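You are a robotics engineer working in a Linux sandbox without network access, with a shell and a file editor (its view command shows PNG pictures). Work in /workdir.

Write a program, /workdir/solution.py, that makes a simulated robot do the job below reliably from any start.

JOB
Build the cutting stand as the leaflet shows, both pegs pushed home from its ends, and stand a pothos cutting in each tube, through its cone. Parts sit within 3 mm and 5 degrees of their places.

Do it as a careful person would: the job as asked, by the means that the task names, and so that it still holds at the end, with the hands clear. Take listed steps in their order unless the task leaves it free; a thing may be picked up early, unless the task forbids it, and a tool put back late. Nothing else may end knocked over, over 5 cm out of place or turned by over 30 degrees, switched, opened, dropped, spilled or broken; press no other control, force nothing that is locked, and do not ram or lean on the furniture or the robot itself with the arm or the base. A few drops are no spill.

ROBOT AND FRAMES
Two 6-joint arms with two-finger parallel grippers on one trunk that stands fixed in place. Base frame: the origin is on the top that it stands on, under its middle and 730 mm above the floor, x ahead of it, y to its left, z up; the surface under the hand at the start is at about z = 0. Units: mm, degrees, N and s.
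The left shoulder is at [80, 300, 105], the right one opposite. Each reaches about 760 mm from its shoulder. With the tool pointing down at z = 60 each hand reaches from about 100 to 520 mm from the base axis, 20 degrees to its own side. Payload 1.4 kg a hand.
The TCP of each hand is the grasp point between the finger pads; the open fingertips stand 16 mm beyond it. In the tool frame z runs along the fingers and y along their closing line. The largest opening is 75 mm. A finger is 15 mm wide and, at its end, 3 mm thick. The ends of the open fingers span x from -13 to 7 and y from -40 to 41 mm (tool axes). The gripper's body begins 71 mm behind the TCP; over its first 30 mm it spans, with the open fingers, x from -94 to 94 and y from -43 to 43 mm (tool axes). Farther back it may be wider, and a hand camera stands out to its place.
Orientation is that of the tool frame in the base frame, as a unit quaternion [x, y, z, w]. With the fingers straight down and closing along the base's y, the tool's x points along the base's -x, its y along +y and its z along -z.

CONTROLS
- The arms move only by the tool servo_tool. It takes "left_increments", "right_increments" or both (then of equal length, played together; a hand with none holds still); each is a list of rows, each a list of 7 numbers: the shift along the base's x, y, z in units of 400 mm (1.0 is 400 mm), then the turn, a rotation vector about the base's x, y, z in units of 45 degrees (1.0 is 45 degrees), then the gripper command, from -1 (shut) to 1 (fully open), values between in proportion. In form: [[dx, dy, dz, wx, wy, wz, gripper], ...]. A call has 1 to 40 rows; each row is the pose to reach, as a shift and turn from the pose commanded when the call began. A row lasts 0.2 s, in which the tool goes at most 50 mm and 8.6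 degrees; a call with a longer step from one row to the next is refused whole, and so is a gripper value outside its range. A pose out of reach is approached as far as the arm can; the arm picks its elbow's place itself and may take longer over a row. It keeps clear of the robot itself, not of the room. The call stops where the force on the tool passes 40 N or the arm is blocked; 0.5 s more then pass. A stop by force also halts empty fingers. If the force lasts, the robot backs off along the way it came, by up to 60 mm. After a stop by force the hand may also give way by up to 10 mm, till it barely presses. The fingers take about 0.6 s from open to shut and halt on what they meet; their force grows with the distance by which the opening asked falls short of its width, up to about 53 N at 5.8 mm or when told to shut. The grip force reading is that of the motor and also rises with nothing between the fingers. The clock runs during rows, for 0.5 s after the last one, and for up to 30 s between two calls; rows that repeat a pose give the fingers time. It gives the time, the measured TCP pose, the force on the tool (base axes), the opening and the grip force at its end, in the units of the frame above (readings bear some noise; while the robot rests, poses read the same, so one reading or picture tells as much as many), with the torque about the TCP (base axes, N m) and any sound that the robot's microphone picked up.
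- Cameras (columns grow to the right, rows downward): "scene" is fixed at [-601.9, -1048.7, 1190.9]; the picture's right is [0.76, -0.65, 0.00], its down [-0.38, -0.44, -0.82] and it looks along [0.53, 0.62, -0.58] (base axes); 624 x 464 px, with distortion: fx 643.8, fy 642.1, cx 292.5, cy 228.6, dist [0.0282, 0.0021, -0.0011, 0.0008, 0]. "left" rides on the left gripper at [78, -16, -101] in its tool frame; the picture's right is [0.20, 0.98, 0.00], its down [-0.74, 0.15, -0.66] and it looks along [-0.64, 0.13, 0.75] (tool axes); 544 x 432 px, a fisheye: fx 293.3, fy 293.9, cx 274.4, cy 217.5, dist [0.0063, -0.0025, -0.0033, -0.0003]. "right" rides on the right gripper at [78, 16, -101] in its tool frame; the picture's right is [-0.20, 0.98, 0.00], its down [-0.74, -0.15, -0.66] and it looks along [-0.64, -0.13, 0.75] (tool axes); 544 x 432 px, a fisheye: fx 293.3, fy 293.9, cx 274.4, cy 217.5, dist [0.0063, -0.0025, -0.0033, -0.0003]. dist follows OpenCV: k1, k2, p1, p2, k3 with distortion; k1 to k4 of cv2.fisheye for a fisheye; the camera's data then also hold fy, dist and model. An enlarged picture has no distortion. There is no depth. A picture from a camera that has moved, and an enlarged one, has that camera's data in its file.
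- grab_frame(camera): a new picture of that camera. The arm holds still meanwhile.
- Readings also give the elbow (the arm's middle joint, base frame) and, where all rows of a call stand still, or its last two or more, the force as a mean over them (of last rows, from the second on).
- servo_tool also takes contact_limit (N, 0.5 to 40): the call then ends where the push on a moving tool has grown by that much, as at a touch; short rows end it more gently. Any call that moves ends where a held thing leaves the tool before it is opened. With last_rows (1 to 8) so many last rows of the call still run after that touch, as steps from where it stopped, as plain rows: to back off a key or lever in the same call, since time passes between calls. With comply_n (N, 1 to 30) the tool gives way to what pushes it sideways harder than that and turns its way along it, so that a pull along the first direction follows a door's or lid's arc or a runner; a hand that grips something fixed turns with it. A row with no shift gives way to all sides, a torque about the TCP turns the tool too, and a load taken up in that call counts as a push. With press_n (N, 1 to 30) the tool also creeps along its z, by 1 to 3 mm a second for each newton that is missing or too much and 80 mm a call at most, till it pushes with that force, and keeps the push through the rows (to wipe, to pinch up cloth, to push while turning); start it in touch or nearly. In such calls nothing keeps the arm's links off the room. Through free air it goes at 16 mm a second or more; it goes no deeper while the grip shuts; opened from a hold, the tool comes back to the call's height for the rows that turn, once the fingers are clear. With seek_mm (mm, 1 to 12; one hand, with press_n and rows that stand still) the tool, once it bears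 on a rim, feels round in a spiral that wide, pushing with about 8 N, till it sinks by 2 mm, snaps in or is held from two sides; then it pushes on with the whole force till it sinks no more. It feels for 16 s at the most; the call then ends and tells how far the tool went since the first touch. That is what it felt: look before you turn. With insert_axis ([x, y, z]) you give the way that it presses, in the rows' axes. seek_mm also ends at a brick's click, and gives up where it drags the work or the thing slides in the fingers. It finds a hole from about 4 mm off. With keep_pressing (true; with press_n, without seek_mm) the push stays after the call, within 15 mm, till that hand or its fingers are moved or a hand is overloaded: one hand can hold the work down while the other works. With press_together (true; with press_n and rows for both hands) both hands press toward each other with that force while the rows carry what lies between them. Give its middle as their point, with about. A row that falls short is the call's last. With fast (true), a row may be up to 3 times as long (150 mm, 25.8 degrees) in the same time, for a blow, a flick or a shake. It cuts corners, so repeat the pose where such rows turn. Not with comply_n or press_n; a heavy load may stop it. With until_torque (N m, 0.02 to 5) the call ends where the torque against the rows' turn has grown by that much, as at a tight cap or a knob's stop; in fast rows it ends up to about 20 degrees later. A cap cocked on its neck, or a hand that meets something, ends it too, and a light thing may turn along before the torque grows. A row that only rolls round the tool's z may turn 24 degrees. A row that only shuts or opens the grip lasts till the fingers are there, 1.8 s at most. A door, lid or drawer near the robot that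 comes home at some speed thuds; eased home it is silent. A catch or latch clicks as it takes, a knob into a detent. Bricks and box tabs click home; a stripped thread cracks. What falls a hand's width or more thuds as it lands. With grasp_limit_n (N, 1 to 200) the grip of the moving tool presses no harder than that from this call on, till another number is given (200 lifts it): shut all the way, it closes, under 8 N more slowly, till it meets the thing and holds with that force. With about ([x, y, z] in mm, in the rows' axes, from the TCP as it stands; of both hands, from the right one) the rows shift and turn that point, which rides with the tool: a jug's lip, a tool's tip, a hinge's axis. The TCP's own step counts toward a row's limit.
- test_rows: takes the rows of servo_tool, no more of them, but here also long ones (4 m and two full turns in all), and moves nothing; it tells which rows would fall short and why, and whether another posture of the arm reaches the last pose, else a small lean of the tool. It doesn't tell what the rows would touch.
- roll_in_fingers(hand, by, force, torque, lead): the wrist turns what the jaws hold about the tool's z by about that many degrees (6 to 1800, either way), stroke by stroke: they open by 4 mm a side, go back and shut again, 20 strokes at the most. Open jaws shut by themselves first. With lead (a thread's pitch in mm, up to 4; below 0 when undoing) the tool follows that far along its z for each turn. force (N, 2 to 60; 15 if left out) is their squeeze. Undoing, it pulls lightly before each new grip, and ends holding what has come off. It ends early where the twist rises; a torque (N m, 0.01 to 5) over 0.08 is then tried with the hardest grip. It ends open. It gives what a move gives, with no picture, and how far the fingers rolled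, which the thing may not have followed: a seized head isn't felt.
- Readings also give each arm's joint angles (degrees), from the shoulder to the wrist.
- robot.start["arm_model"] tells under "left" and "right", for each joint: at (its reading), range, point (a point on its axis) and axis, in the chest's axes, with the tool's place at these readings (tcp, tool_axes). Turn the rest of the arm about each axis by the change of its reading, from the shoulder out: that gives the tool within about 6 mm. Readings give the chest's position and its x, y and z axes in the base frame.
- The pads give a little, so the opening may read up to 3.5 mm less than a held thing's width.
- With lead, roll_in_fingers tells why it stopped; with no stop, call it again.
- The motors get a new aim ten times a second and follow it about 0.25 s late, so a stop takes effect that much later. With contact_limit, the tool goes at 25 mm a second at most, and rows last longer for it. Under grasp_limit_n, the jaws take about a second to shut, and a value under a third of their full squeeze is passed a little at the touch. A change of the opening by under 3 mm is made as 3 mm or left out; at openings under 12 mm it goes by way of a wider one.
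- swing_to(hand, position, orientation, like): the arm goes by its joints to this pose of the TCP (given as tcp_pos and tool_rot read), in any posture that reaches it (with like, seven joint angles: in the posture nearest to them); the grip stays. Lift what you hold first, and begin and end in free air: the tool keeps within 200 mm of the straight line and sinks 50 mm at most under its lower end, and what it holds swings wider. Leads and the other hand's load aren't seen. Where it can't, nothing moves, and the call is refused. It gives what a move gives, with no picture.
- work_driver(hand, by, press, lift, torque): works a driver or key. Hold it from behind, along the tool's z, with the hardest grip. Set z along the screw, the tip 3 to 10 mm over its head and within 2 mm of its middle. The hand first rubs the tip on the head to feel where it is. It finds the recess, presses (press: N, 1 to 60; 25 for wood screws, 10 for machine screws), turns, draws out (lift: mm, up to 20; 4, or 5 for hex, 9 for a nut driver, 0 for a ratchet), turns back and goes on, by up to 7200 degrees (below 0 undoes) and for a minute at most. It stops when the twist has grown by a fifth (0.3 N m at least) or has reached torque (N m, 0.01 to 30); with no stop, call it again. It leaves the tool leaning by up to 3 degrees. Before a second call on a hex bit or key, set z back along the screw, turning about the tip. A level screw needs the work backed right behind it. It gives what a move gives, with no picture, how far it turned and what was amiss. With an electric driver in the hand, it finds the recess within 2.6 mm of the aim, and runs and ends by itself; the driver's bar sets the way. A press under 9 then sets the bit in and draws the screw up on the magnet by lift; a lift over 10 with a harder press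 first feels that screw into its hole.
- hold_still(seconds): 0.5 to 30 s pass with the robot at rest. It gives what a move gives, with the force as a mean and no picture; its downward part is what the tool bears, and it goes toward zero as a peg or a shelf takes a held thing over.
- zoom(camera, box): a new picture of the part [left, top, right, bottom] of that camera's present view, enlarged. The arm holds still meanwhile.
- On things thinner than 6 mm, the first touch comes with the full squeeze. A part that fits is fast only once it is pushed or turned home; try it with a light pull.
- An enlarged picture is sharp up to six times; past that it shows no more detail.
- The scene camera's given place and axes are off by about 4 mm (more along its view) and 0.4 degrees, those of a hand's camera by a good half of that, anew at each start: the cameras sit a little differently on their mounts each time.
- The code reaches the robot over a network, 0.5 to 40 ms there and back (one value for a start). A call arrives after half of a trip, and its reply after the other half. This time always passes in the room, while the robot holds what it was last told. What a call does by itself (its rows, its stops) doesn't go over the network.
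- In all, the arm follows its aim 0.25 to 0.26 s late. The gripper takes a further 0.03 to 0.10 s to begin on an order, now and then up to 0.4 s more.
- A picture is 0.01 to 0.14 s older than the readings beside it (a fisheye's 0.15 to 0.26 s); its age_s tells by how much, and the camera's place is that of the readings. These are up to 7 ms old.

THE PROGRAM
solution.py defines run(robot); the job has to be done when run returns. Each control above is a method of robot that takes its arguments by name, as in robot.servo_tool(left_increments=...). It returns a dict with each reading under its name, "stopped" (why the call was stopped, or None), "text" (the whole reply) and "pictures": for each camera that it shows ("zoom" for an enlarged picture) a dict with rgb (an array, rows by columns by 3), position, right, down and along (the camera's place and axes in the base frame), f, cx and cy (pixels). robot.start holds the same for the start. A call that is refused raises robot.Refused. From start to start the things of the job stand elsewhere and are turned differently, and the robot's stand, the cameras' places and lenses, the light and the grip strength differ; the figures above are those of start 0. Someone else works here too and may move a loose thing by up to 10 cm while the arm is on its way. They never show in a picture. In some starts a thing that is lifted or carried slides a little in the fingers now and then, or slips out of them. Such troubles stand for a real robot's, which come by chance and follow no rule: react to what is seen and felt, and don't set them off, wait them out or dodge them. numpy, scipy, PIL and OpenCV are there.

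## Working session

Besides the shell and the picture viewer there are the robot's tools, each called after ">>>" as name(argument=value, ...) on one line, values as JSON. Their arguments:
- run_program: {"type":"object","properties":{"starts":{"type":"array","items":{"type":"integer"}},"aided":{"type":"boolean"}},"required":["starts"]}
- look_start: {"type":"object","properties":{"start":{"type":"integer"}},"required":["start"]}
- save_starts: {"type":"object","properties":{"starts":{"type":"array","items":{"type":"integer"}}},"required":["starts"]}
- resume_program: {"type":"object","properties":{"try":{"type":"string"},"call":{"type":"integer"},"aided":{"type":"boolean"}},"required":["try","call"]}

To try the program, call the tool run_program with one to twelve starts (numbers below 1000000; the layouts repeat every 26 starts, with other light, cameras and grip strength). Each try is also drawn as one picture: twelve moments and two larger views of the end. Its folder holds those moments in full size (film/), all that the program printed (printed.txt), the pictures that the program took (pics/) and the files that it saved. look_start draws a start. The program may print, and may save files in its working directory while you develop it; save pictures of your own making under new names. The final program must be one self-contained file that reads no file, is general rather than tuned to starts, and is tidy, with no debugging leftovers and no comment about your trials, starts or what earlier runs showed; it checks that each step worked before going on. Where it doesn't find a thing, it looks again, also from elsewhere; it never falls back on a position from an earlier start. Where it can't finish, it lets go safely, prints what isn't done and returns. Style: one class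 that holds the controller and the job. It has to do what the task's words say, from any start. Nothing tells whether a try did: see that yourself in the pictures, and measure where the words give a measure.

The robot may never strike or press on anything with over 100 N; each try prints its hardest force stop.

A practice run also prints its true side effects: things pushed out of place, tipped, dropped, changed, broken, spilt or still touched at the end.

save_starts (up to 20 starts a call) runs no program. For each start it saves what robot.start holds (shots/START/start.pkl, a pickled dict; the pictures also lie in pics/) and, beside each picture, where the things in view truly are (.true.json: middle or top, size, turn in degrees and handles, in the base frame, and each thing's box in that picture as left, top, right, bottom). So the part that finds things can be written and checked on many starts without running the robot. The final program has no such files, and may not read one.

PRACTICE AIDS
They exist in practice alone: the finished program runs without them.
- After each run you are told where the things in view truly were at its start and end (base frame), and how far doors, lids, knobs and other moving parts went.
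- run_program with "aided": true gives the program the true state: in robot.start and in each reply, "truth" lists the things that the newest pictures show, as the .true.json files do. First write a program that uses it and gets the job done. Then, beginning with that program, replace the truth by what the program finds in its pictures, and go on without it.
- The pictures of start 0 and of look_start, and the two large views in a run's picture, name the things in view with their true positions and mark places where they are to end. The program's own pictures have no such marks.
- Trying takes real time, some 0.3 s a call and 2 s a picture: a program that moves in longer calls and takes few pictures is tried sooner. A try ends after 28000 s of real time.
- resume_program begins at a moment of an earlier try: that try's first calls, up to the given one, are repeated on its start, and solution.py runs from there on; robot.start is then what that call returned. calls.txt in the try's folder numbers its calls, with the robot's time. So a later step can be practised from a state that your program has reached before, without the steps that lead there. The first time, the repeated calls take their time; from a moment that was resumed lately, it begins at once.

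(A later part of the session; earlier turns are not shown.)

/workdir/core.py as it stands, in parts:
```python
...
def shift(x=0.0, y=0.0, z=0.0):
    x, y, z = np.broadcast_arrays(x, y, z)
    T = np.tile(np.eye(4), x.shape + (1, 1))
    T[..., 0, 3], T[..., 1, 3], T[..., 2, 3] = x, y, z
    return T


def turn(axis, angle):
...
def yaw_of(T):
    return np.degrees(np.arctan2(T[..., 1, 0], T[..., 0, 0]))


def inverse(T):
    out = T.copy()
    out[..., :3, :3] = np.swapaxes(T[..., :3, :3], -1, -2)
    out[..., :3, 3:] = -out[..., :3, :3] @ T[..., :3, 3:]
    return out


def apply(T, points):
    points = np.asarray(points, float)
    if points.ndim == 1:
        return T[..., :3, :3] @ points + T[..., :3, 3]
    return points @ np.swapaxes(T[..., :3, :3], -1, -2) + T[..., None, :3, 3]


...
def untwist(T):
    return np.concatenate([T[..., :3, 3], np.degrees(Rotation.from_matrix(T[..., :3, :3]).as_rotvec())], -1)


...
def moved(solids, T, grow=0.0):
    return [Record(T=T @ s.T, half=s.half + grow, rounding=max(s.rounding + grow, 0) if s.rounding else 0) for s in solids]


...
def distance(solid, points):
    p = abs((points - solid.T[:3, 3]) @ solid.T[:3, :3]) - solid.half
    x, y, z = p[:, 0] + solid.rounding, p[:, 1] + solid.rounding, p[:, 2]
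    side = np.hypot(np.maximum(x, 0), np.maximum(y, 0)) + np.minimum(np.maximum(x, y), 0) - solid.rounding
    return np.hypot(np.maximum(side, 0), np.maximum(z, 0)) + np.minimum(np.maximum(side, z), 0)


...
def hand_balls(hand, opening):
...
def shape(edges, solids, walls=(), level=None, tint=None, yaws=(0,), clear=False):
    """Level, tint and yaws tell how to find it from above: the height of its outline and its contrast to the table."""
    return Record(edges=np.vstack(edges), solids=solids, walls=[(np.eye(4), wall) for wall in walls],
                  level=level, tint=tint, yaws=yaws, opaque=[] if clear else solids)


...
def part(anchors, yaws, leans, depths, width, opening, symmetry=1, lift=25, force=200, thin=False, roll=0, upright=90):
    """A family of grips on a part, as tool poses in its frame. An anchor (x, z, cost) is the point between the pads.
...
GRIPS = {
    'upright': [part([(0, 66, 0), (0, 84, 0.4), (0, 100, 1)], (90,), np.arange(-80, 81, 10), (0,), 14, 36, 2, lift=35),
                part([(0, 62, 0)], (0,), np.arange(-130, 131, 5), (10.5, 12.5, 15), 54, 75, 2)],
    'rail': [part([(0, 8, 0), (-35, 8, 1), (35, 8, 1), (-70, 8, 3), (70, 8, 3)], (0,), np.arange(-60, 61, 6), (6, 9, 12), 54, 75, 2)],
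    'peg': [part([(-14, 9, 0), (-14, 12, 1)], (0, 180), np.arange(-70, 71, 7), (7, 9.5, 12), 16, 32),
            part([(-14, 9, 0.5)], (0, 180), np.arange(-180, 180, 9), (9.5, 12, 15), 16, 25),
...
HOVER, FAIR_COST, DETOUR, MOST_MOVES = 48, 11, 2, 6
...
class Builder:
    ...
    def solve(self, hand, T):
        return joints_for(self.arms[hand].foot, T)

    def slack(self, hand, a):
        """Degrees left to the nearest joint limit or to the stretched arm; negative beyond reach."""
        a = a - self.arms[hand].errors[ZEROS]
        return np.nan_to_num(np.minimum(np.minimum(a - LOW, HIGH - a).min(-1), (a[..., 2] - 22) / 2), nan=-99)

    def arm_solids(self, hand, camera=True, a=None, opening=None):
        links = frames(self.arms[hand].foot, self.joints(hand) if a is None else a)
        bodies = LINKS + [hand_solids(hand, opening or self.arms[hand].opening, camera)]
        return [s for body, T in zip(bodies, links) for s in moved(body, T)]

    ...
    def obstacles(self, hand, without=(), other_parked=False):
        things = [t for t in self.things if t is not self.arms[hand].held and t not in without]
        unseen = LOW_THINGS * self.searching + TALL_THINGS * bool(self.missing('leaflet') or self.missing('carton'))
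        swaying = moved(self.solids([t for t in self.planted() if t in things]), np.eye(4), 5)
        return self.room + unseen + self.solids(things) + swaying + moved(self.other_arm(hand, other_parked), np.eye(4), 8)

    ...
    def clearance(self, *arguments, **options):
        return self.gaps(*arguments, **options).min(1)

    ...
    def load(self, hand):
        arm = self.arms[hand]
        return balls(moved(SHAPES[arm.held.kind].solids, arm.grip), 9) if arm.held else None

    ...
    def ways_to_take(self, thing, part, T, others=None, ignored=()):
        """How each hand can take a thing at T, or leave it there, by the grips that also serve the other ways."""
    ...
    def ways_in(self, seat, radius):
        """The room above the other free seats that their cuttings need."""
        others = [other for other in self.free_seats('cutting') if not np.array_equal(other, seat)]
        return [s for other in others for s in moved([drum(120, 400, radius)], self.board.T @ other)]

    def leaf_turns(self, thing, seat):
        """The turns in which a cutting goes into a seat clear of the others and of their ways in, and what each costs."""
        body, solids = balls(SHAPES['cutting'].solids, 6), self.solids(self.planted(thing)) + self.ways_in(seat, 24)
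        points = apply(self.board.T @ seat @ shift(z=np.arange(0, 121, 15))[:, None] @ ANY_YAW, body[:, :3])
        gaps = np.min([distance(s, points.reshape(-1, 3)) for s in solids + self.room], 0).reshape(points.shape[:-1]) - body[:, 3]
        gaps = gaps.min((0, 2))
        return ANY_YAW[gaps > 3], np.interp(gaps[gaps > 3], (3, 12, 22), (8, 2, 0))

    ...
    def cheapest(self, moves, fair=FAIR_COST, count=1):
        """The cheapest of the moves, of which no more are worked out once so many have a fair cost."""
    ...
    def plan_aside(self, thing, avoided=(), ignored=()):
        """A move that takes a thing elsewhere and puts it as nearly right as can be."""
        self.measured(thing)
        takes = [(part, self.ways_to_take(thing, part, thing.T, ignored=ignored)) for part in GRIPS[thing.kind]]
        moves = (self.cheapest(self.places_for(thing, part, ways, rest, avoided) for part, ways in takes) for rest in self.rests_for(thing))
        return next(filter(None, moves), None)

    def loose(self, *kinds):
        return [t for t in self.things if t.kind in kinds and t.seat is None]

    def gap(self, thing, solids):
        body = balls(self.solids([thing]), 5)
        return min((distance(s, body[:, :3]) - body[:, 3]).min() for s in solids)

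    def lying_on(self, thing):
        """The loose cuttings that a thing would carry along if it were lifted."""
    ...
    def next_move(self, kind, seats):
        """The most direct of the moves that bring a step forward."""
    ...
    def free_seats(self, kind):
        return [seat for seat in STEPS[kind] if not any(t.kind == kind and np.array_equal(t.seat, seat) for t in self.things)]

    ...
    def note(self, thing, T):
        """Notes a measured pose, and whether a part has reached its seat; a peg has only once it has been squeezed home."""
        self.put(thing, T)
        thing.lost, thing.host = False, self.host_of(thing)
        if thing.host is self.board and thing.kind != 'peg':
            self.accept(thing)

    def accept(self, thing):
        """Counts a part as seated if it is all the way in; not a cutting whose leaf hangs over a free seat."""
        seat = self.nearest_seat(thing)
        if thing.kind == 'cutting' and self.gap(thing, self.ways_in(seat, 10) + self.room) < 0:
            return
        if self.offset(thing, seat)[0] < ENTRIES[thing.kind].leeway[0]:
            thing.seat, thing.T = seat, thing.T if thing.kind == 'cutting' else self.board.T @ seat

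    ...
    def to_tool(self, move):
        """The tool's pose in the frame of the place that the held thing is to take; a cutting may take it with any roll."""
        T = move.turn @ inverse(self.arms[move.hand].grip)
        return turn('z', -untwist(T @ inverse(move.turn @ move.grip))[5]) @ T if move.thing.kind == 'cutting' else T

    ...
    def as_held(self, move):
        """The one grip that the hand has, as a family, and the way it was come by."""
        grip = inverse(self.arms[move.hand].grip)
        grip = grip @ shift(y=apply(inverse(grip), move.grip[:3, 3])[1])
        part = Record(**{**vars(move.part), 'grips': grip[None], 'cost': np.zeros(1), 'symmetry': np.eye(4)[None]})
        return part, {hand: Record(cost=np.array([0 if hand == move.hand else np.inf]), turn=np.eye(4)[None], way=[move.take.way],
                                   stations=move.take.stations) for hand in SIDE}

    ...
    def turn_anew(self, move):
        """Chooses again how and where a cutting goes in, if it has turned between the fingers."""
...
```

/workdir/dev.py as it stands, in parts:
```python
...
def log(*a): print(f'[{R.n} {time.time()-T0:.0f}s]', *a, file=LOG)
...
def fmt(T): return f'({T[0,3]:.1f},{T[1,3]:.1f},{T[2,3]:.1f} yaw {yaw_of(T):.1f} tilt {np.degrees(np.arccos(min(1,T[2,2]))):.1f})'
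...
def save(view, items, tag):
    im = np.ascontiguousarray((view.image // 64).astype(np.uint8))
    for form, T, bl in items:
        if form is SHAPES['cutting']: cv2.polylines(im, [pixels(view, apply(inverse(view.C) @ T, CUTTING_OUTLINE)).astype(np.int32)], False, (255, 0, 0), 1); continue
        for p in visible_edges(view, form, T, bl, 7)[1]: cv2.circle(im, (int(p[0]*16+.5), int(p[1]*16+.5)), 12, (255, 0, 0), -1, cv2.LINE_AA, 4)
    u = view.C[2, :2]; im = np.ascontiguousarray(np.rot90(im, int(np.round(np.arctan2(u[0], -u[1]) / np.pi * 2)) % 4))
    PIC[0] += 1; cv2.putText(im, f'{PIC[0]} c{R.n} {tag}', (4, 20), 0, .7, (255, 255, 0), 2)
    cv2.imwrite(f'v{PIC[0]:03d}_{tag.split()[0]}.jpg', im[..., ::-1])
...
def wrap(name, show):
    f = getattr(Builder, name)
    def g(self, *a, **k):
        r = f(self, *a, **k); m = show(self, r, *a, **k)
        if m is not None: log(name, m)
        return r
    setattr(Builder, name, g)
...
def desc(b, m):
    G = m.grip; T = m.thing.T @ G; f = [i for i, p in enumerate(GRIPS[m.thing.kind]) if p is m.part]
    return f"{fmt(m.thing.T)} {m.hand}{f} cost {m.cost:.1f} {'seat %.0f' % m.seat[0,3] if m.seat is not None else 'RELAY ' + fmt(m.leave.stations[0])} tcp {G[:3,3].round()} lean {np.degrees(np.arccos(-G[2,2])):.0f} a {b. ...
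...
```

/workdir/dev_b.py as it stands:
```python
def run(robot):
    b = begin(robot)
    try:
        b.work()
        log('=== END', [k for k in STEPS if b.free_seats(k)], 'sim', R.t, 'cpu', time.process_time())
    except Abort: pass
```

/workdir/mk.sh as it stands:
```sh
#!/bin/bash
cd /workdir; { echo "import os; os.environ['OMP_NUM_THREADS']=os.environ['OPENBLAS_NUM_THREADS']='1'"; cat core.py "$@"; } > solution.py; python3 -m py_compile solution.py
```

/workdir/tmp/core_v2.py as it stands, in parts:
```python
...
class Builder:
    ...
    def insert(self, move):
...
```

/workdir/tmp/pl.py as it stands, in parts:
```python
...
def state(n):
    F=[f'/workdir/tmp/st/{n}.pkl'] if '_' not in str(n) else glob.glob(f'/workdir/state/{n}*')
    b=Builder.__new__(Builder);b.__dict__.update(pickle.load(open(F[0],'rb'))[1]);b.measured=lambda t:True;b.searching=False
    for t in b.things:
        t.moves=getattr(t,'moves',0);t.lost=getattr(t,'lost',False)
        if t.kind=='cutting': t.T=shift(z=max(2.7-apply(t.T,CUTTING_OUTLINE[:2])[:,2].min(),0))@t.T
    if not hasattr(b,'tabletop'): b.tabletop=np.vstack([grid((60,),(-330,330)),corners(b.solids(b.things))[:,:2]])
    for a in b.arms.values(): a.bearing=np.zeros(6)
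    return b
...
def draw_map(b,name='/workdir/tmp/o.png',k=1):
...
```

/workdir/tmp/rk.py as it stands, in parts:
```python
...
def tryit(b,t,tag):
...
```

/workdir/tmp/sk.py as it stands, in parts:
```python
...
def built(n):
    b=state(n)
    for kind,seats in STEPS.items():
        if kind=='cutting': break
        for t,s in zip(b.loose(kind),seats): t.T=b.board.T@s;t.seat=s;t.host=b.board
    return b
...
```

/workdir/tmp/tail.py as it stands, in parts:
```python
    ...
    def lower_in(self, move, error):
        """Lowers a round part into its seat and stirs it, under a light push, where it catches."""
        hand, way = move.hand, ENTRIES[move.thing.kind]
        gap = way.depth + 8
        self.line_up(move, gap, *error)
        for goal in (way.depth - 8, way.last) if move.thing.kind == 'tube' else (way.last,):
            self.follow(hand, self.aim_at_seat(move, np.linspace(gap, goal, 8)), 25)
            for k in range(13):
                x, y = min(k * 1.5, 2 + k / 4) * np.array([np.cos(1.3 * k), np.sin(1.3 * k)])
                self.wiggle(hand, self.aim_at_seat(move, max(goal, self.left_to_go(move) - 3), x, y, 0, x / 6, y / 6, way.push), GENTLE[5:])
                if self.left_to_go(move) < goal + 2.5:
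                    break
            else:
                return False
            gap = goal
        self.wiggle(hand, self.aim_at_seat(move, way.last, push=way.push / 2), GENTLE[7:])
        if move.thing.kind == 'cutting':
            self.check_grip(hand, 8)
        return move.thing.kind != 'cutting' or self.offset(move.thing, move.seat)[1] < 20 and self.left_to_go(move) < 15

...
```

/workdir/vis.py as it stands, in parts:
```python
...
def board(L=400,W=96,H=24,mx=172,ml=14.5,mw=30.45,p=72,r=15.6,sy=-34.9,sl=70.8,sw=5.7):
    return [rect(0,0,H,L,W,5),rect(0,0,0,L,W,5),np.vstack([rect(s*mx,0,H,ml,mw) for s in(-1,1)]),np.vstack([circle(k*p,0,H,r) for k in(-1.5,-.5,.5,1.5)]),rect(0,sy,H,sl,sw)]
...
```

```bash
cd /workdir; python3 - <<'EOF'
import sys
sys.path.insert(0,'/workdir/tmp'); from ed import Ed; e=Ed()
e.rep('''for s in solids + self.room], 0).reshape(points.shape[:-1]) - body[:, 3]
        gaps = gaps.min((0, 2))
''','''for s in solids], 0).reshape(points.shape[:-1])
        gaps = (gaps - body[:, 3]).min((0, 2))
''')
e.rep('self.ways_in(seat, 10) + self.room)','self.ways_in(seat, 10))')
e.rep('''        return min((distance(s, body[:, :3]) - body[:, 3]).min() for s in solids)

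    def lying_on''','''        return min(((distance(s, body[:, :3]) - body[:, 3]).min() for s in solids), default=np.inf)

    def lying_on''')
e.rep('''        grip = grip @ shift(y=apply(inverse(grip), move.grip[:3, 3])[1])
''','''        if move.thing.kind == 'cutting':
            grip = grip @ shift(y=apply(inverse(grip), (0, 0, grip[2, 3]))[1])
''')
e.save()
EOF
cd tmp; (timeout 560 python3 pl.py 0 1 2 3 4 5 6 7 8 9 10 11 12 > pl_a.txt 2>&1 &) ; timeout 560 python3 pl.py 13 14 15 16 17 18 19 20 21 22 23 24 25 > pl_b.txt 2>&1; sleep 10; cut -c1-420 pl_a.txt pl_b.txt
```

```text
0 cut18(288,154) l0 c6 L90>(165,275) | cut17(615,702) l0 c8 L60>(188,489) | ok 25s worst 6s
1 ok 11s worst 1s
2 cut21(556,440) l1 c10 L90>(224,162) | cut23(690,423) l0 c13 L60>(355,407) | ok 38s worst 13s
3 peg10(434,-623) r2 c10 L27>(310,-371) | cut15(393,-30) l0 c12 L90>(201,-167) | ok 37s worst 11s
4 ok 19s worst 4s
5 cut19(427,72) l0 c3 L75>(137,-185) | ok 19s worst 8s
6 cut18(474,629) l0 c5 L75>(327,731) | peg11(397,-271) r0 c9 L14>(287,-328) | peg10(490,256) l0 c9 L0>(251,303) | con22(679,-36) r1 c11 L53>(261,47) | cut15(297,777) l0 c8 L75>(291,266) | ok 36s worst 7s
7 cut23(387,236) l0 c4 L90>(240,317) | peg14(161,185) l0 c9 L28>(345,332) | cut21(439,510) l0 c9 L120>(195,380) | ok 35s worst 7s
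8 cut22(385,149) l0 c3 L75>(166,-170) | ok 21s worst 7s
9 peg15(498,472) l0 c10 L28>(285,-81) | cut22(371,185) l0 c3 L60>(425,314) | ok 30s worst 6s
10 STUCK tube [(19, [732.0, 782.0, -0.0])]
11 ok 14s worst 2s
12 ok 18s worst 4s
13 cut21(329,520) l0 c6 L90>(197,-44) | cut22(216,497) l0 c6 L90>(541,422) | tub17(338,353) l0 c2 L30>(335,456) | tub18(231,363) l0 c3 L20>(183,477) | tub18(186,478) l0 c3 L30>(384,505) | tub17(333,457) l0 c2 L30>(224,551) | tub16(374,273) l0 c2 L30>(197,119) | tub18(382,506) l0 c3 L30>(168,462) | peg14(149,281) l0 c12 L35>(284,339) | LOOP peg
14 cut19(473,227) l0 c5 L105>(188,317) | ok 14s worst 2s
15 upr7(597,-335) r0 c14 L30>(171,-10) | rai5(314,-49) r0 c13 L0>(166,-125) | ok 38s worst 14s
16 peg10(188,-58) r0 c8 L7>(258,-309) | STUCK peg [(11, [681.0, -578.0, -0.0])]
17 ok 13s worst 2s
18 cut21(273,85) l0 c6 L105>(301,296) | peg15(287,167) l3 c10 L14>(263,-51) | cut22(553,53) l0 c12 L60>(173,-105) | ok 63s worst 21s
19 con13(404,-354) r0 c2 L10>(244,-415) | tub16(188,11) r0 c3 L30>(152,152) | ok 27s worst 8s
```

```bash
cd /workdir; cut -c1-400 tmp/pl_b.txt | tail -7; ls -la tmp/st | head -40; ls runs | grep -E "start(13|39|65|91|117|143|169|195|221|10|36|62|88|114|140|166|192|218|16|42|68|94|120|146|172|198|224)$"; pgrep -af pl.py
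```

```text
13 cut21(329,520) l0 c6 L90>(197,-44) | cut22(216,497) l0 c6 L90>(541,422) | tub17(338,353) l0 c2 L30>(335,456) | tub18(231,363) l0 c3 L20>(183,477) | tub18(186,478) l0 c3 L30>(384,505) | tub17(333,457) l0 c2 L30>(224,551) | tub16(374,273) l0 c2 L30>(197,119) | tub18(382,506) l0 c3 L30>(168,462) | peg14(149,281) l0 c12 L35>(284,339) | LOOP peg
14 cut19(473,227) l0 c5 L105>(188,317) | ok 14s worst 2s
15 upr7(597,-335) r0 c14 L30>(171,-10) | rai5(314,-49) r0 c13 L0>(166,-125) | ok 38s worst 14s
16 peg10(188,-58) r0 c8 L7>(258,-309) | STUCK peg [(11, [681.0, -578.0, -0.0])]
17 ok 13s worst 2s
18 cut21(273,85) l0 c6 L105>(301,296) | peg15(287,167) l3 c10 L14>(263,-51) | cut22(553,53) l0 c12 L60>(173,-105) | ok 63s worst 21s
19 con13(404,-354) r0 c2 L10>(244,-415) | tub16(188,11) r0 c3 L30>(152,152) | ok 27s worst 8s
total 73988
drwxr-xr-x 2 agent agent    4096 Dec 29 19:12 .
drwxr-xr-x 3 agent agent    4096 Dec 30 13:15 ..
-rw-r--r-- 1 agent agent 2290968 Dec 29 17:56 0.pkl
-rw-r--r-- 1 agent agent 2290949 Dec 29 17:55 1.pkl
-rw-r--r-- 1 agent agent 2290959 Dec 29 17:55 10.pkl
-rw-r--r-- 1 agent agent 2300583 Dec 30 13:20 10s.pkl
-rw-r--r-- 1 agent agent 2290975 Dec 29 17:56 11.pkl
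-rw-r--r-- 1 agent agent 2290995 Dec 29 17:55 12.pkl
-rw-r--r-- 1 agent agent 2290949 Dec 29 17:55 13.pkl
-rw-r--r-- 1 agent agent 2293926 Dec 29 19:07 13s.pkl
-rw-r--r-- 1 agent agent 2290995 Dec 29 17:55 14.pkl
-rw-r--r-- 1 agent agent 2290967 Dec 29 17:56 15.pkl
-rw-r--r-- 1 agent agent 2291007 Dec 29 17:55 16.pkl
-rw-r--r-- 1 agent agent 2299802 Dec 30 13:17 16s.pkl
-rw-r--r-- 1 agent agent 2290944 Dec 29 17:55 17.pkl
-rw-r--r-- 1 agent agent 2299777 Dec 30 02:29 17s.pkl
-rw-r--r-- 1 agent agent 2290957 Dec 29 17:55 18.pkl
-rw-r--r-- 1 agent agent 2290728 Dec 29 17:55 19.pkl
-rw-r--r-- 1 agent agent 2290954 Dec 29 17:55 2.pkl
-rw-r--r-- 1 agent agent 2290955 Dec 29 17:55 20.pkl
-rw-r--r-- 1 agent agent 2301938 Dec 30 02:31 20s.pkl
-rw-r--r-- 1 agent agent 2290952 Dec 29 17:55 22.pkl
-rw-r--r-- 1 agent agent 2290956 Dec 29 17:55 23.pkl
-rw-r--r-- 1 agent agent 2290951 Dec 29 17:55 24.pkl
-rw-r--r-- 1 agent agent 2301895 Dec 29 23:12 24s.pkl
-rw-r--r-- 1 agent agent 2290731 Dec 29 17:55 25.pkl
-rw-r--r-- 1 agent agent 2301734 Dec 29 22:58 2s.pkl
-rw-r--r-- 1 agent agent 2290998 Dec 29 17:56 3.pkl
-rw-r--r-- 1 agent agent 2290954 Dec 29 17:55 4.pkl
-rw-r--r-- 1 agent agent 2290964 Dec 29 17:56 5.pkl
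-rw-r--r-- 1 agent agent 2290970 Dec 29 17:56 6.pkl
-rw-r--r-- 1 agent agent 2301277 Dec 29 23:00 6s.pkl
-rw-r--r-- 1 agent agent 2290957 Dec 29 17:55 7.pkl
-rw-r--r-- 1 agent agent 2290957 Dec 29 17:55 8.pkl
-rw-r--r-- 1 agent agent 2290953 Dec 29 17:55 9.pkl
007_start13
009_start13
009_start16
010_start13
011_start13
013_start13
013_start16
016_start13
016_start16
022_start13
023_start10
023_start13
024_start42
032_start166
032_start169
036_start218
```

```bash
cd /workdir/tmp; cat > m3.py <<'EOF'
from pl import *
ims=[]
for n in sys.argv[1:]:
    b=state(n); im=draw_map(b,None); cv2.putText(im,str(n),(20,40),0,1.2,(0,0,0),2); ims.append(im)
cv2.imwrite('o.png',cv2.resize(np.vstack(ims),None,fx=.75,fy=.75,interpolation=cv2.INTER_AREA))
EOF
python3 m3.py 13 16
```

```text
(no output)
```

View /workdir/tmp/o.png

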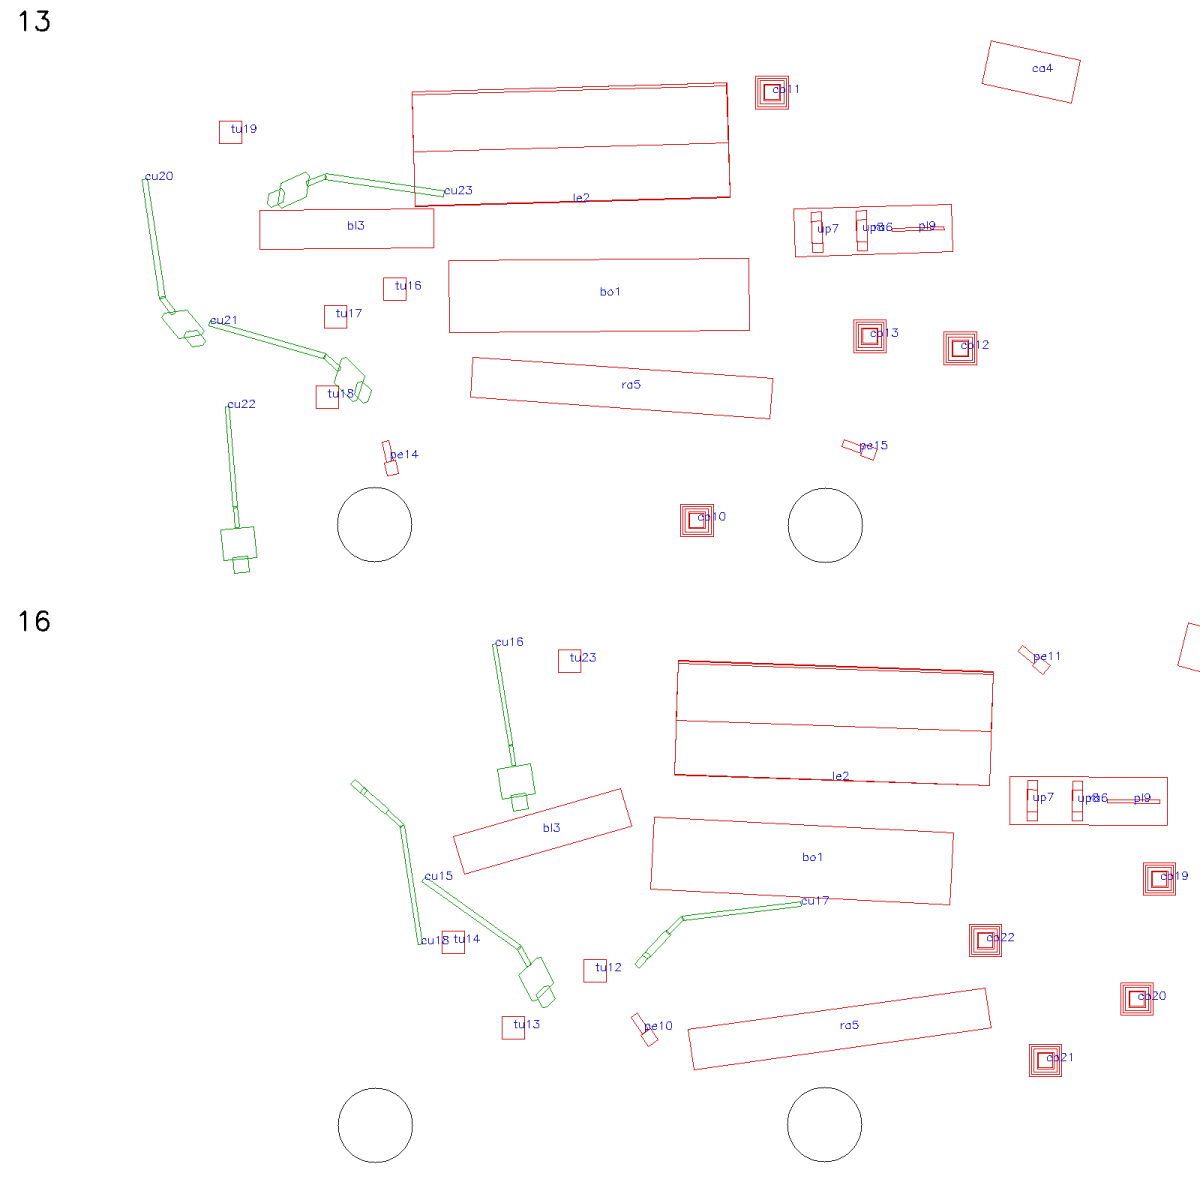

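```bash
cd /workdir; for r in 032_start169 023_start13 024_start42 036_start218; do echo "## $r"; grep -E "===|FAILED|REFUSED" runs/$r/log.txt | grep -v "mount ===" | cut -c1-170 | head -22; done
```

```text
## 032_start169
[221 492s] === missing [] cpu 68.145632399
[222 493s] === take upright8 (453.1,-349.2,6.9 yaw -88.0 tilt 0.0) right[0] cost 3.0 seat 172 tcp [ 0.  0. 66.] lean 30 a [ -8.  12. 107.  33.  -5.  -9.]
[252 565s] === take upright7 (450.9,-289.2,6.9 yaw -88.0 tilt 0.0) right[0] cost 3.6 seat -172 tcp [ 0.  0. 66.] lean 60 a [  2.  -5. 142. -17.  -0.  -0.]
[283 648s] === take rail5 (243.2,-28.2,-0.4 yaw -94.0 tilt 0.1) right[0] cost 5.0 seat 0 tcp [ 5. -0. 19.] lean 24 a [ 53.   7. 123.  30. -13. -31.]
[329 764s] === take peg14 (162.8,-344.5,-0.1 yaw 68.5 tilt 0.0) right[0] cost 6.0 seat 174 tcp [-20.   0.  20.] lean 28 a [-72.  -2. 144.  61. -17.  36.]
[392 915s] squeeze_home === peg14 SEATED host board (368.2,-174.6,100.8 yaw 90.5 tilt 0.0)
[393 923s] === take tube17 (337.8,352.9,-0.4 yaw -0.0 tilt 0.1) left[0] cost 2.4 RELAY (368.2,475.7,0.0 yaw -110.1 tilt 0.0) tcp [-0. -0. 99.] lean 30 a [ 10. -14. 126.  
[416 966s] set_down === tube17 loose host None (369.1,475.6,0.2 yaw 9.9 tilt 0.0)
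[429 988s] === take cutting21 (328.9,521.9,6.2 yaw -17.2 tilt 91.3) left[0] cost 7.3 RELAY (392.5,318.7,5.0 yaw -139.6 tilt 90.0) tcp [  9.  10. 142.] lean 90 a [ 27.   6
[454 1036s] set_down === cutting21 LOST host None (392.5,318.7,5.0 yaw -139.6 tilt 90.0)
[468 1054s] find_lost === cutting21 loose host None (392.6,320.9,5.2 yaw -139.5 tilt 90.9)
[481 1090s] === take cutting22 (216.3,496.6,96.5 yaw -84.2 tilt 125.1) left[0] cost 5.2 RELAY (543.1,424.3,5.0 yaw -138.1 tilt 90.0) tcp [ -1.  13. 142.] lean 90 a [119. 
[506 1144s] set_down === cutting22 LOST host None (543.1,424.3,5.0 yaw -138.1 tilt 90.0)
[520 1164s] find_lost === cutting22 loose host None (562.5,453.8,52.1 yaw -124.6 tilt 108.0)
[521 1175s] === take tube16 (374.5,273.0,-0.0 yaw 0.0 tilt 0.1) left[0] cost 2.5 RELAY (178.8,488.2,0.0 yaw 106.5 tilt 0.0) tcp [-0.  0. 99.] lean 30 a [ -6.  -6. 120.  3
[545 1224s] set_down === tube16 loose host None (179.7,489.1,0.2 yaw 61.5 tilt 0.0)
[546 1229s] === take cutting21 (392.6,320.9,5.2 yaw -139.5 tilt 90.9) left[0] cost 4.7 RELAY (208.5,-5.1,5.0 yaw -132.6 tilt 90.0) tcp [ 10.   9. 142.] lean 90 a [ 20.   
[573 1281s] set_down === cutting21 LOST host None (208.5,-5.1,5.0 yaw -132.6 tilt 90.0)
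[588 1306s] find_lost === cutting21 loose host None (208.2,-2.1,3.6 yaw -132.0 tilt 90.3)
[589 1313s] === take tube16 (179.7,489.1,0.2 yaw 61.5 tilt 0.0) left[0] cost 2.7 RELAY (371.2,411.1,0.0 yaw -135.0 tilt 0.0) tcp [-0.  0. 99.] lean 30 a [ 55. -29. 135.  
[612 1359s] set_down === tube16 loose host None (371.3,411.7,0.1 yaw 15.0 tilt 0.0)
[613 1371s] === take tube19 (230.7,362.7,-0.3 yaw 0.0 tilt 0.1) left[0] cost 2.9 RELAY (305.4,409.9,0.0 yaw 97.0 tilt 0.0) tcp [-0. -0. 99.] lean 20 a [ 17. -27. 132.  59
## 023_start13
[226 449s] take === upright8 True
[255 527s] take === upright7 True
[285 601s] take === rail5 True
[332 715s] take === peg15 True
## 024_start42
## 036_start218
[176 433s] === missing [] cpu 54.112900331
[177 449s] === take upright8 (582.8,-475.6,6.9 yaw -57.3 tilt 0.0) right[0] cost 3.5 seat 172 tcp [ 0.  0. 66.] lean 60 a [-30.  41.  75.  26. -50. -44.]
[209 538s] === take upright7 (550.4,-425.1,7.0 yaw -57.3 tilt 0.0) right[0] cost 4.1 seat -172 tcp [ 0.  0. 66.] lean 40 a [-21.  37.  73.  45. -31. -46.]
[243 636s] === take rail5 (310.4,-125.5,-0.3 yaw -100.8 tilt 0.1) right[0] cost 5.9 seat 0 tcp [ 6. -0. 18.] lean 30 a [ 27.   1. 130.  30. -23. -48.]
[286 763s] === take peg15 (468.0,-561.7,0.1 yaw -137.2 tilt 0.0) right[0] cost 9.4 seat 174 tcp [-13.   0.  18.] lean 7 a [-38.  50.  59.  70.  -7.  99.]
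[338 908s] find_lost === peg15 loose host board (440.6,-347.1,100.4 yaw 85.1 tilt 1.0)
[355 946s] squeeze_home === peg15 SEATED host board (442.2,-330.3,100.5 yaw 86.3 tilt 0.1)
[356 947s] === take peg14 (516.1,385.0,-0.2 yaw 55.6 tilt 0.0) left[0] cost 7.8 seat -174 tcp [-22.   0.  18.] lean 42 a [  0.  28. 102.  25. -33. -47.]
[361 956s] === TROUBLE the peg is not where it was ['take', 'take']
[372 969s] find_lost === peg14 loose host None (516.2,384.7,0.5 yaw 54.4 tilt 0.0)
[373 970s] === take peg14 (516.2,384.7,0.5 yaw 54.4 tilt 0.0) left[0] cost 8.5 seat -174 tcp [-22.   0.  18.] lean 42 a [  0.  27. 102.  24. -33. -46.]
[444 1140s] find_lost === board1 loose host None (452.9,-155.6,0.1 yaw -93.7 tilt 0.2)
[480 1223s] find_lost === peg14 loose host None (447.2,69.2,15.4 yaw 27.3 tilt 164.5)
[480 1223s] === TROUBLE the peg is not home yet ['g', 'squeeze_home']
[481 1229s] === TROUBLE no peg can be brought to its seat []
[482 1231s] === TROUBLE no peg can be brought to its seat []
[483 1232s] === TROUBLE no peg can be brought to its seat []
[484 1234s] === TROUBLE no peg can be brought to its seat []
```

```bash
cd /workdir; python3 - <<'EOF'
import sys, json
sys.path.insert(0,'/workdir/tmp'); from ed import Ed; e=Ed()
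e.cut('''        poses = [T @ grip for end, grip in ((move.take, move.grip)''','''    def next_move(''','''        ends = [(move.take, move.grip)] + [(move.leave, move.turn @ move.grip)] * (move.seat is not None)
        poses = [T @ grip for end, grip in ends for T in (*end.stations, shift(*end.way) @ end.stations[0])]
        lane = [s for a in self.solve(move.hand, np.array(poses)) for s in self.arm_solids(move.hand, a=a, opening=move.part.opening)]
        blockers = self.lying_on(thing) or sorted((t for t in others if self.gap(t, lane) < 8), key=lambda t: self.gap(t, lane))
        clearing = self.cheapest(self.plan_aside(t, moved(lane, np.eye(4), 40)) for t in blockers if t.moves < MOST_MOVES)
        if clearing:
            clearing.cost = max(clearing.cost, move.cost) + DETOUR * len(blockers)
        return clearing

''')
e.save()
for n in (10,16):
    d=json.load(open(f'shots/{n}/pics/000_scene.true.json'))
    d=d if isinstance(d,list) else d.get('things',d)
    for t in d:
        s=json.dumps(t)
        if ('tube' in s and n==10) or ('peg' in s and n==16): print(n,s[:200])
EOF
grep -E "===" runs/032_start166/log.txt | tail -5 | cut -c1-150; cd tmp; cat rk.py; (timeout 250 python3 pl.py 13 > pl_a.txt 2>&1 &); timeout 250 python3 rk.py 16s; sleep 20; cat pl_a.txt
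```

```text
10 {"name": "glass tube", "centre": [432.0, 86.0, 53.0], "size": [30.0, 30.0, 105.0], "yaw": 79.0, "tilt": 0, "foot_top_z": [0.0, 105.0], "box": [235, 166, 250, 201]}
10 {"name": "glass tube", "centre": [417.0, 298.0, 53.0], "size": [30.0, 30.0, 105.0], "yaw": -115.0, "tilt": 0, "foot_top_z": [0.0, 105.0], "box": [201, 134, 215, 163]}
10 {"name": "glass tube", "centre": [277.0, 397.0, 53.0], "size": [30.0, 30.0, 105.0], "yaw": 67.0, "tilt": 0, "foot_top_z": [0.0, 105.0], "box": [144, 127, 162, 161]}
16 {"name": "locking peg", "centre": [193.0, -56.0, 9.0], "size": [46.0, 16.0, 17.0], "yaw": -146.0, "tilt": 0, "foot_top_z": [0.0, 17.0], "box": [174, 200, 187, 216]}
16 {"name": "locking peg", "centre": [695.0, -569.0, 9.0], "size": [46.0, 16.0, 17.0], "yaw": -129.0, "tilt": 0, "foot_top_z": [0.0, 17.0], "box": [456, 213, 467, 229]}
[971 2240s] find_lost === cutting22 SEATED host board (456.3,-46.7,18.5 yaw -56.9 tilt 2.8)
[972 2244s] === take cutting23 (349.4,259.1,4.2 yaw -139.8 tilt 84.1) right[0] cost 8.8 seat -36 tcp [ -7.  13. 151.] lean 60 a [ 69.  31. 119. -31.  
[1015 2375s] mount === cutting23 LOST host board (454.0,-120.7,23.0 yaw 29.4 tilt 0.1)
[1032 2407s] find_lost === cutting23 SEATED host board (465.8,-124.4,25.6 yaw 39.9 tilt 7.9)
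[1033 2413s] === END [] sim 2524.3 cpu 190.072487987
from sk import *
def show(b,s):
    if not s: return None
    T=b.tool(s.hand,s.postures)
    return f"{s.hand} c{s.cost:.1f} tip {apply(T[2],(0,0,16))[:2].round()}->{apply(T[-3],(0,0,16))[:2].round()} lean {np.degrees(np.arccos(-T[2,2,2])):.0f}->{np.degrees(np.arccos(-T[-3,2,2])):.0f} J6 {s.postures[2,5]:.0f} turn {np.degrees(np.arccos(min(1,s.T[:3,2]@s.thing.T[:3,2]))):.0f}"
def tryit(b,t,tag):
    t0=time.time();out=[]
    for k in range(3):
        others=[o for o in b.loose('cutting') if o is not t]
        if any(b.possible(b.ways_to_take(t,p,t.T,ignored=others)) for p in GRIPS[t.kind]): out.append('takeable');break
        n=len(b.strokes(t));s=b.plan_rake(t);out.append((n,show(b,s)))
        if not s: break
        t.T=s.T
    print(tag,t.kind,t.serial,out,f'{time.time()-t0:.0f}s',flush=True)
if __name__=='__main__':
  for n in sys.argv[1:]:
    if '_' in n:
        b=state(n)
        for t in b.loose('peg') or b.loose('cutting'): tryit(b,t,n)
        continue
    if n=='16':
        b=state(16)
        for t in b.loose('peg'): tryit(b,t,n)
    b=built(n)
    for t in b.loose('cutting'):
        if t.host or abs(roll(t.T))>25 and t.T[2,2]>.05: continue
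        T0=t.T;t.T=topple(T0) if T0[2,2]>.05 else T0
        keep=b.things;b.things=[o for o in keep if o is t or o.kind!='cutting'];tryit(b,t,n);b.things=keep;t.T=T0
16s cutting 16 ['takeable'] 0s
16s cutting 17 ['takeable'] 1s
16s cutting 18 ['takeable'] 0s
```

```bash
cd /workdir/tmp; cat > r16.py <<'EOF'
from rk import *
b=state('16s')
t=[t for t in b.loose('peg')][0]
print(t.T[:3,3],yaw_of(t.T),[ (s.T[:3,3],s.half) for s in b.room])
tryit(b,t,'16s')
# which grips are reachable at all
for f,p in enumerate(GRIPS['peg']):
    P=t.T@p.grips; a=b.solve('right',P); sl=b.slack('right',a)
    i=np.flatnonzero(sl>0)
    print(f,len(i))
    if len(i):
        g=b.gaps('right',a[i],b.obstacles('right',[t],True),p.opening,floor=-1.5)
        j=np.argsort(-g.min(1))[:5]
        for k in j: print('  ',sl[i[k]].round(1),g[k].min().round(1),g[k].argmin(),g.shape[1],a[i[k]].round(),np.degrees(np.arccos(-P[i[k],2,2])).round())
EOF
timeout 280 python3 r16.py; cat pl_a.txt; sed -n 165,276p ../core.py | grep -v "^$" | head -100
```

```text
[ 680.9 -577.9   -0. ] 50.0604882012539 [(array([ 0. ,  0. , 22.5]), array([54. , 54. , 22.5])), (array([-4.,  0., 75.]), array([36. , 36. , 35.2])), (array([-65.,   0., 445.]), array([ 26. ,  26. , 360.9])), (array([929.1,   0. , 400. ]), array([ 200., 1500.,  400.]))]
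16s peg 11 [(20, None)] 11s
0 0
1 0
2 28
   20.3 -37.2 7 87 [-20.  60.  63.  -4.  18.   9.] 63.0
   20.9 -38.9 7 87 [-20.  59.  64.  -4.  18.   9.] 63.0
   10.5 -40.2 5 87 [-21.  66.  43.  18.  16.  11.] 54.0
   21.5 -40.5 7 87 [-20.  58.  65.  -5.  18.   9.] 63.0
   12.1 -41.4 5 87 [-21.  64.  47.  17.  16.  11.] 54.0
3 0
    [drum(-105, 0, 42), box((15, 0, 0), (80, 76, 76))],
    [drum(55, 230, 36), box((-15, 0, 255), (125, 96, 130))],
    [box((-52, 0, 125), (70, 56, 190)), box((-60, 0, 245), (66, 72, 66))],
    [box((-66, 0, 74), (72, 66, 70)), box((0, 0, 30), (64, 64, 30))],
]
POLE = [drum(0, 45, 54), rod((0, 0, 40), (-8, 0, 110), 36), rod((0, 0, 90), (-130, 0, 800), 26)]
WALL = [box((200, 0, 400), (400, 3000, 800))]
# Where things may stand that have not been found: low ones anywhere, tall ones at the back.
LOW_THINGS = [box((400, 0, 55), (1200, 2400, 110))]
TALL_THINGS = [box((600, 0, 115), (360, 2400, 230))] + moved([box((150, 0, 150), (300, 2400, 300))], shift(x=425) @ turn('y', 30))
# What calibration finds for an arm: joint zeros, the camera on its mount, the foot, sag per N m, play.
ZEROS, MOUNT, FOOT, SAG, PLAY = slice(0, 6), slice(6, 12), slice(12, 18), slice(18, 22), 22
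ERROR_MEAN = np.r_[np.zeros(18), 0.065, 0.1, 0.45, 1.25, 0.14]
ERROR_SPREAD = np.r_[1, 1, 1, 1.5, 1.5, 4, 2.5, 2.5, 2.5, 0.25, 0.25, 0.25, 0.7, 0.7, 0.7, 0.6, 0.6, 1e-3, 0.03, 0.08, 0.15, 0.4, 0.03]
# The joints stick within about this many degrees of their aim; a fading shake of the aim centres them on it.
FRICTION = np.array([0.5, 0.75, 0.85, 0.75, 0.6, 0.5])
SHAKE = FRICTION * (1, -1, 1, -1, 1, 1)
FADING, GENTLE = np.r_[np.linspace(3, 0.8, 16), 0], np.r_[np.full(10, 1.5), 1.2, 0.8, 0]
# Degrees that each joint gives way per N m.
GIVE = np.array([0.72, 0.78, 0.82, 6.2, 7.0, 5.7])
def frames(foot, a):
    """The frames of the turret, upper arm, forearm, wrist and tool for joint angles a."""
    turret = foot @ shift(z=105) @ turn('z', a[..., 0])
    upper = turret @ shift(x=20) @ turn('y', a[..., 1])
    fore = upper @ shift(z=264) @ turn('y', a[..., 2])
    wrist = fore @ shift(-60, 0, 245) @ turn('y', a[..., 3])
    tool = wrist @ shift(z=74) @ turn('x', a[..., 4]) @ turn('z', a[..., 5]) @ shift(44, 0, 166.3)
    return turret, upper, fore, wrist, tool
def joints_for(foot, T):
    """The joint angles for tool poses; not a number beyond reach."""
    T = inverse(foot) @ T
    w = apply(T, (-44, 0, -166.3))
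    yaw = np.degrees(np.arctan2(w[..., 1], w[..., 0]))
    M = turn('z', -yaw) @ T
    pitch = np.arctan2(M[..., 0, 2], M[..., 2, 2]) % (2 * np.pi)
    out, up = norm(w[..., :2]) - 20 - 74 * np.sin(pitch), w[..., 2] - 105 - 74 * np.cos(pitch)
    fore = np.hypot(245, 60)
    cosine = (out ** 2 + up ** 2 - 264 ** 2 - fore ** 2) / (2 * 264 * fore)
    bend = np.arccos(np.where(abs(cosine) <= 1, cosine, np.nan))
    shoulder = np.arctan2(out, up) - np.arctan2(fore * np.sin(bend), 264 + fore * np.cos(bend))
    elbow = bend + np.arctan2(60, 245)
    return np.degrees(np.stack([np.radians(yaw), shoulder, elbow, pitch - shoulder - elbow,
                                -np.arcsin(np.clip(M[..., 1, 2], -1, 1)), np.arctan2(M[..., 1, 0], M[..., 1, 1])], -1))
def in_short_steps(chain):
    """The postures after the first of a chain, with so many between them that a row can take each step."""
    poses = frames(np.eye(4), chain)[-1]
    steps = untwist(inverse(poses[:-1]) @ poses[1:])
    counts = np.max([norm(steps[:, :3]) / 47, norm(steps[:, 3:]) / 8.2, abs(np.diff(chain, axis=0)).max(1) / 12], 0).astype(int) + 1
    return np.vstack([np.linspace(a, b, n + 1)[1:] for a, b, n in zip(chain, chain[1:], counts)])
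def gravity_torques(a, payload=0.0):
    """N m on the shoulder, the elbow and the two wrist joints."""
    _, upper, fore, wrist, tool = frames(np.eye(4), a)
    masses = [(1.24, apply(upper, (0, 0, 132))), (0.85, apply(fore, (-30, 0, 122))), (0.46, apply(wrist, (-50, 0, 64))),
              (0.55, apply(tool, (-40, 0, -90))), (payload, tool[..., :3, 3])]
    hinges = [(f[..., :3, 3], f[..., :3, 1]) for f in (upper, fore, wrist)] + [(apply(wrist, (0, 0, 74)), wrist[..., :3, 0])]
    return np.stack([sum(0.00981 * m * ((c - p)[..., 0] * axis[..., 1] - (c - p)[..., 1] * axis[..., 0]) for m, c in masses[j:])
                     for j, (p, axis) in enumerate(hinges)], -1)
def joint_errors(errors, a, payload=0.0):
    """How far the links stand from what the motors read, without the play."""
    out = np.zeros(np.shape(a)) + errors[ZEROS]
    out[..., 1:5] += errors[SAG] * gravity_torques(a, payload)
    return out
def finger_thickness(z):
    return 3 + 0.35 * (16 - z)
def hand_solids(hand, opening, camera=True):
    out = [box((-43, 0, -73), (104, 88, 26)), moved([drum(-197, -85, 30)], shift(x=-44))[0], box((-85, 0, -98), (22, 34, 26))]
    for side in (-1, 1):
        out.append(box((-43, side * (opening / 2 + 14), -60), (104, 30, 24)))
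        for (z0, _), (z1, back) in zip(FINGER[:-2], FINGER[1:-1]):
            t = finger_thickness(z1)
            out.append(box(((back + 7) / 2, side * (opening + t) / 2, (z0 + z1) / 2), (7 - back, t, z0 - z1)))
    if camera:
        out += [box((83, -17 * SIDE[hand], -107), (30, 30, 30)), rod((-20, 0, -120), (80, -16 * SIDE[hand], -108), 7)]
    return out
def hand_balls(hand, opening):
    solids = hand_solids(hand, opening)
    out = [balls(solids[:3] + solids[-2:], 16, 4), balls([solids[3], solids[9]], 13, 2)]
    for z in (16, 10, 3, -5, -14, -24, -35, -47):
        back = np.interp(-z, -FINGER[:, 0], FINGER[:, 1])
        x = np.linspace(back, 7, int((7 - back) / 14) + 2)
        y = opening / 2 + finger_thickness(z)
        out.append(grid(x, (-y, -opening / 2, opening / 2, y), (z,), (0,)))
    return np.vstack(out)
def parked(hand):
    return np.array([70 * SIDE[hand], -8, 62, 75, 0, 0.0])
LINK_BALLS = [balls(link, 36, 9) for link in LINKS]
# ---------------------------------------------------------------- shapes
# A shape has sharp edges (points with tangents), round walls (a pose, and z0, r0, z1, r1 along its axis) and solids.
```

```bash
cd /workdir/tmp; cat pl_a.txt; cat > r16.py <<'EOF'
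from rk import *
b=state('16s')
t=[t for t in b.loose('peg')][0]
c=apply(t.T,(-14,0,0)); print(c)
def best(T):
    out=[]
    for p in GRIPS['peg']:
        w=b.ways_to_take(t,p,T)['right'].cost.min(); out.append(round(w) if np.isfinite(w) else '-')
    return out
for d in range(-90,91,15): print('yaw',50+d,best(shift(*c)@turn('z',d)@shift(*-c)@t.T))
for dx,dy in ((0,-20),(0,-40),(0,-70),(-20,0),(-40,0),(-30,-30),(-60,-60)): print(dx,dy,best(shift(dx,dy)@t.T))
# free fingertip placements
rng=np.random.default_rng(0);n=200000
R=turn('z',rng.uniform(-90,60,n))@turn('y',180-rng.uniform(20,80,n))@turn('z',rng.uniform(0,360,n))@shift(z=-16)
f=hand_balls('right',3);tip=t.T[:2,3]+rng.uniform(-50,50,(n,2))
P=shift(*tip.T,-apply(R,f[f[:,2]>9,:3])[...,2].min(1)+2)@R
a=b.solve('right',P);i=np.flatnonzero(b.slack('right',a)>1.5)[:6000]
g=b.clearance('right',a[i],b.obstacles('right',[t],True),3,floor=-1.5,far=10);print(len(i),(g>2).sum())
M=np.zeros((10,10),int)
for k in i[g>2]: M[tuple(((50-(tip[k]-t.T[:2,3]))//10).astype(int))]+=1
print(M)
EOF
timeout 280 python3 r16.py
```

```text
13 cut21(329,520) l0 c19 L90>(393,425) | tub17(338,353) l0 c17 L30>(390,499) | tub16(374,273) l0 c15 L30>(147,73) | tub18(231,363) l0 c13 L30>(478,526) | peg14(149,281) l0 c12 L35>(258,339) | ok 59s worst 17s
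[ 671.9 -588.6   -0. ]
yaw -40 ['-', '-', '-', '-']
yaw -25 ['-', '-', '-', '-']
yaw -10 ['-', '-', '-', '-']
yaw 5 ['-', '-', '-', '-']
yaw 20 ['-', '-', '-', '-']
yaw 35 ['-', '-', '-', '-']
yaw 50 ['-', '-', '-', '-']
yaw 65 ['-', '-', '-', '-']
yaw 80 ['-', '-', '-', '-']
yaw 95 ['-', '-', '-', '-']
yaw 110 ['-', '-', '-', '-']
yaw 125 ['-', '-', '-', '-']
yaw 140 ['-', '-', '-', '-']
0 -20 ['-', '-', '-', '-']
0 -40 ['-', '-', '-', '-']
0 -70 ['-', '-', '-', '-']
-20 0 ['-', '-', '-', '-']
-40 0 ['-', '-', '-', '-']
-30 -30 ['-', '-', '-', '-']
-60 -60 ['-', '-', '-', '-']
6000 26
[[0 0 0 0 0 0 0 0 0 0]
 [0 0 0 0 0 0 0 0 0 0]
 [0 0 0 0 0 0 0 0 0 0]
 [0 0 0 0 0 0 0 1 0 1]
 [0 0 0 0 1 0 0 1 1 0]
 [0 0 0 0 0 0 0 1 0 1]
 [0 0 0 0 0 0 0 0 0 2]
 [0 0 0 0 0 0 0 0 0 0]
 [0 0 1 1 1 0 0 0 1 3]
 [1 2 1 2 1 0 2 0 0 1]]
```

```bash
cd /workdir; cat >> dev.py <<'EOF'
wrap('turn_anew', lambda b, r, m: f'seat {m.seat[0,3]} cost {m.cost:.1f} turn {yaw_of(m.turn):.0f}')
_rake = Builder.rake
def rake(b, s): log(f'=== rake {s.thing.kind}{s.thing.serial} {s.hand} cost {s.cost:.1f} {fmt(s.thing.T)} -> {fmt(s.T)}'); return _rake(b, s)
Builder.rake = rake
EOF
cd tmp; cat > ta.py <<'EOF'
from sk import *
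for n in (1,4):
    b=built(n)
    for k in range(4):
        m=b.next_move('cutting',b.free_seats('cutting'))
        if not m or m.seat is None: print(desc(b,m)); break
        arm=b.arms[m.hand]; t=m.thing
        arm.held,arm.move,arm.grip=t,m,inverse(m.grip)@shift(z=140)@turn('x',10)@turn('z',50)@shift(1,2,-140)
        b.go_to=lambda *a:None; y=yaw_of(m.turn); c=m.cost
        try: b.turn_anew(m)
        except RuntimeError as x: print(x)
        print(n,k,m.hand,round(c,1),round(y),'->',round(m.cost,1),round(yaw_of(m.turn)),m.seat[0,3],untwist(b.to_tool(m)@inverse(m.turn@inverse(arm.grip))).round())
        arm.held=None; T=b.board.T@m.seat@m.turn@shift(z=92)@turn('x',-5)@shift(z=-92); b.note(t,T); print('  seated',t.seat is not None)
EOF
timeout 250 python3 ta.py; cd ..; ./mk.sh dev.py dev_b.py; cp core.py tmp/core_v10.py
```

```text
1 0 left 10.5 159 -> 2.4 165 108.0 [ 0. -0.  0.  0.  0.  0.]
  seated True
1 1 left 8.5 21 -> 3.6 30 36.0 [-0. -0.  0.  0.  0.  0.]
  seated True
the cutting has turned too far between the fingers
1 2 left 5.7 32 -> 5.7 32 -36.0 [ 0.  0. -0.  0.  0. 50.]
  seated True
the cutting has turned too far between the fingers
1 3 left 7.5 47 -> 7.5 47 -108.0 [ 0.  0.  0.  0. -0. 50.]
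  seated True
4 0 left 5.3 9 -> 7.5 45 36.0 [0. 0. 0. 0. 0. 0.]
  seated True
the cutting has turned too far between the fingers
4 1 right 10.2 99 -> 10.2 99 108.0 [-0.  0.  0. -0.  0. 50.]
  seated True
4 2 left 8.3 29 -> 10.2 135 -36.0 [ 0. -0.  0.  0.  0.  0.]
  seated True
cut23(712,344) l0 c8 L60>(310,341)
```

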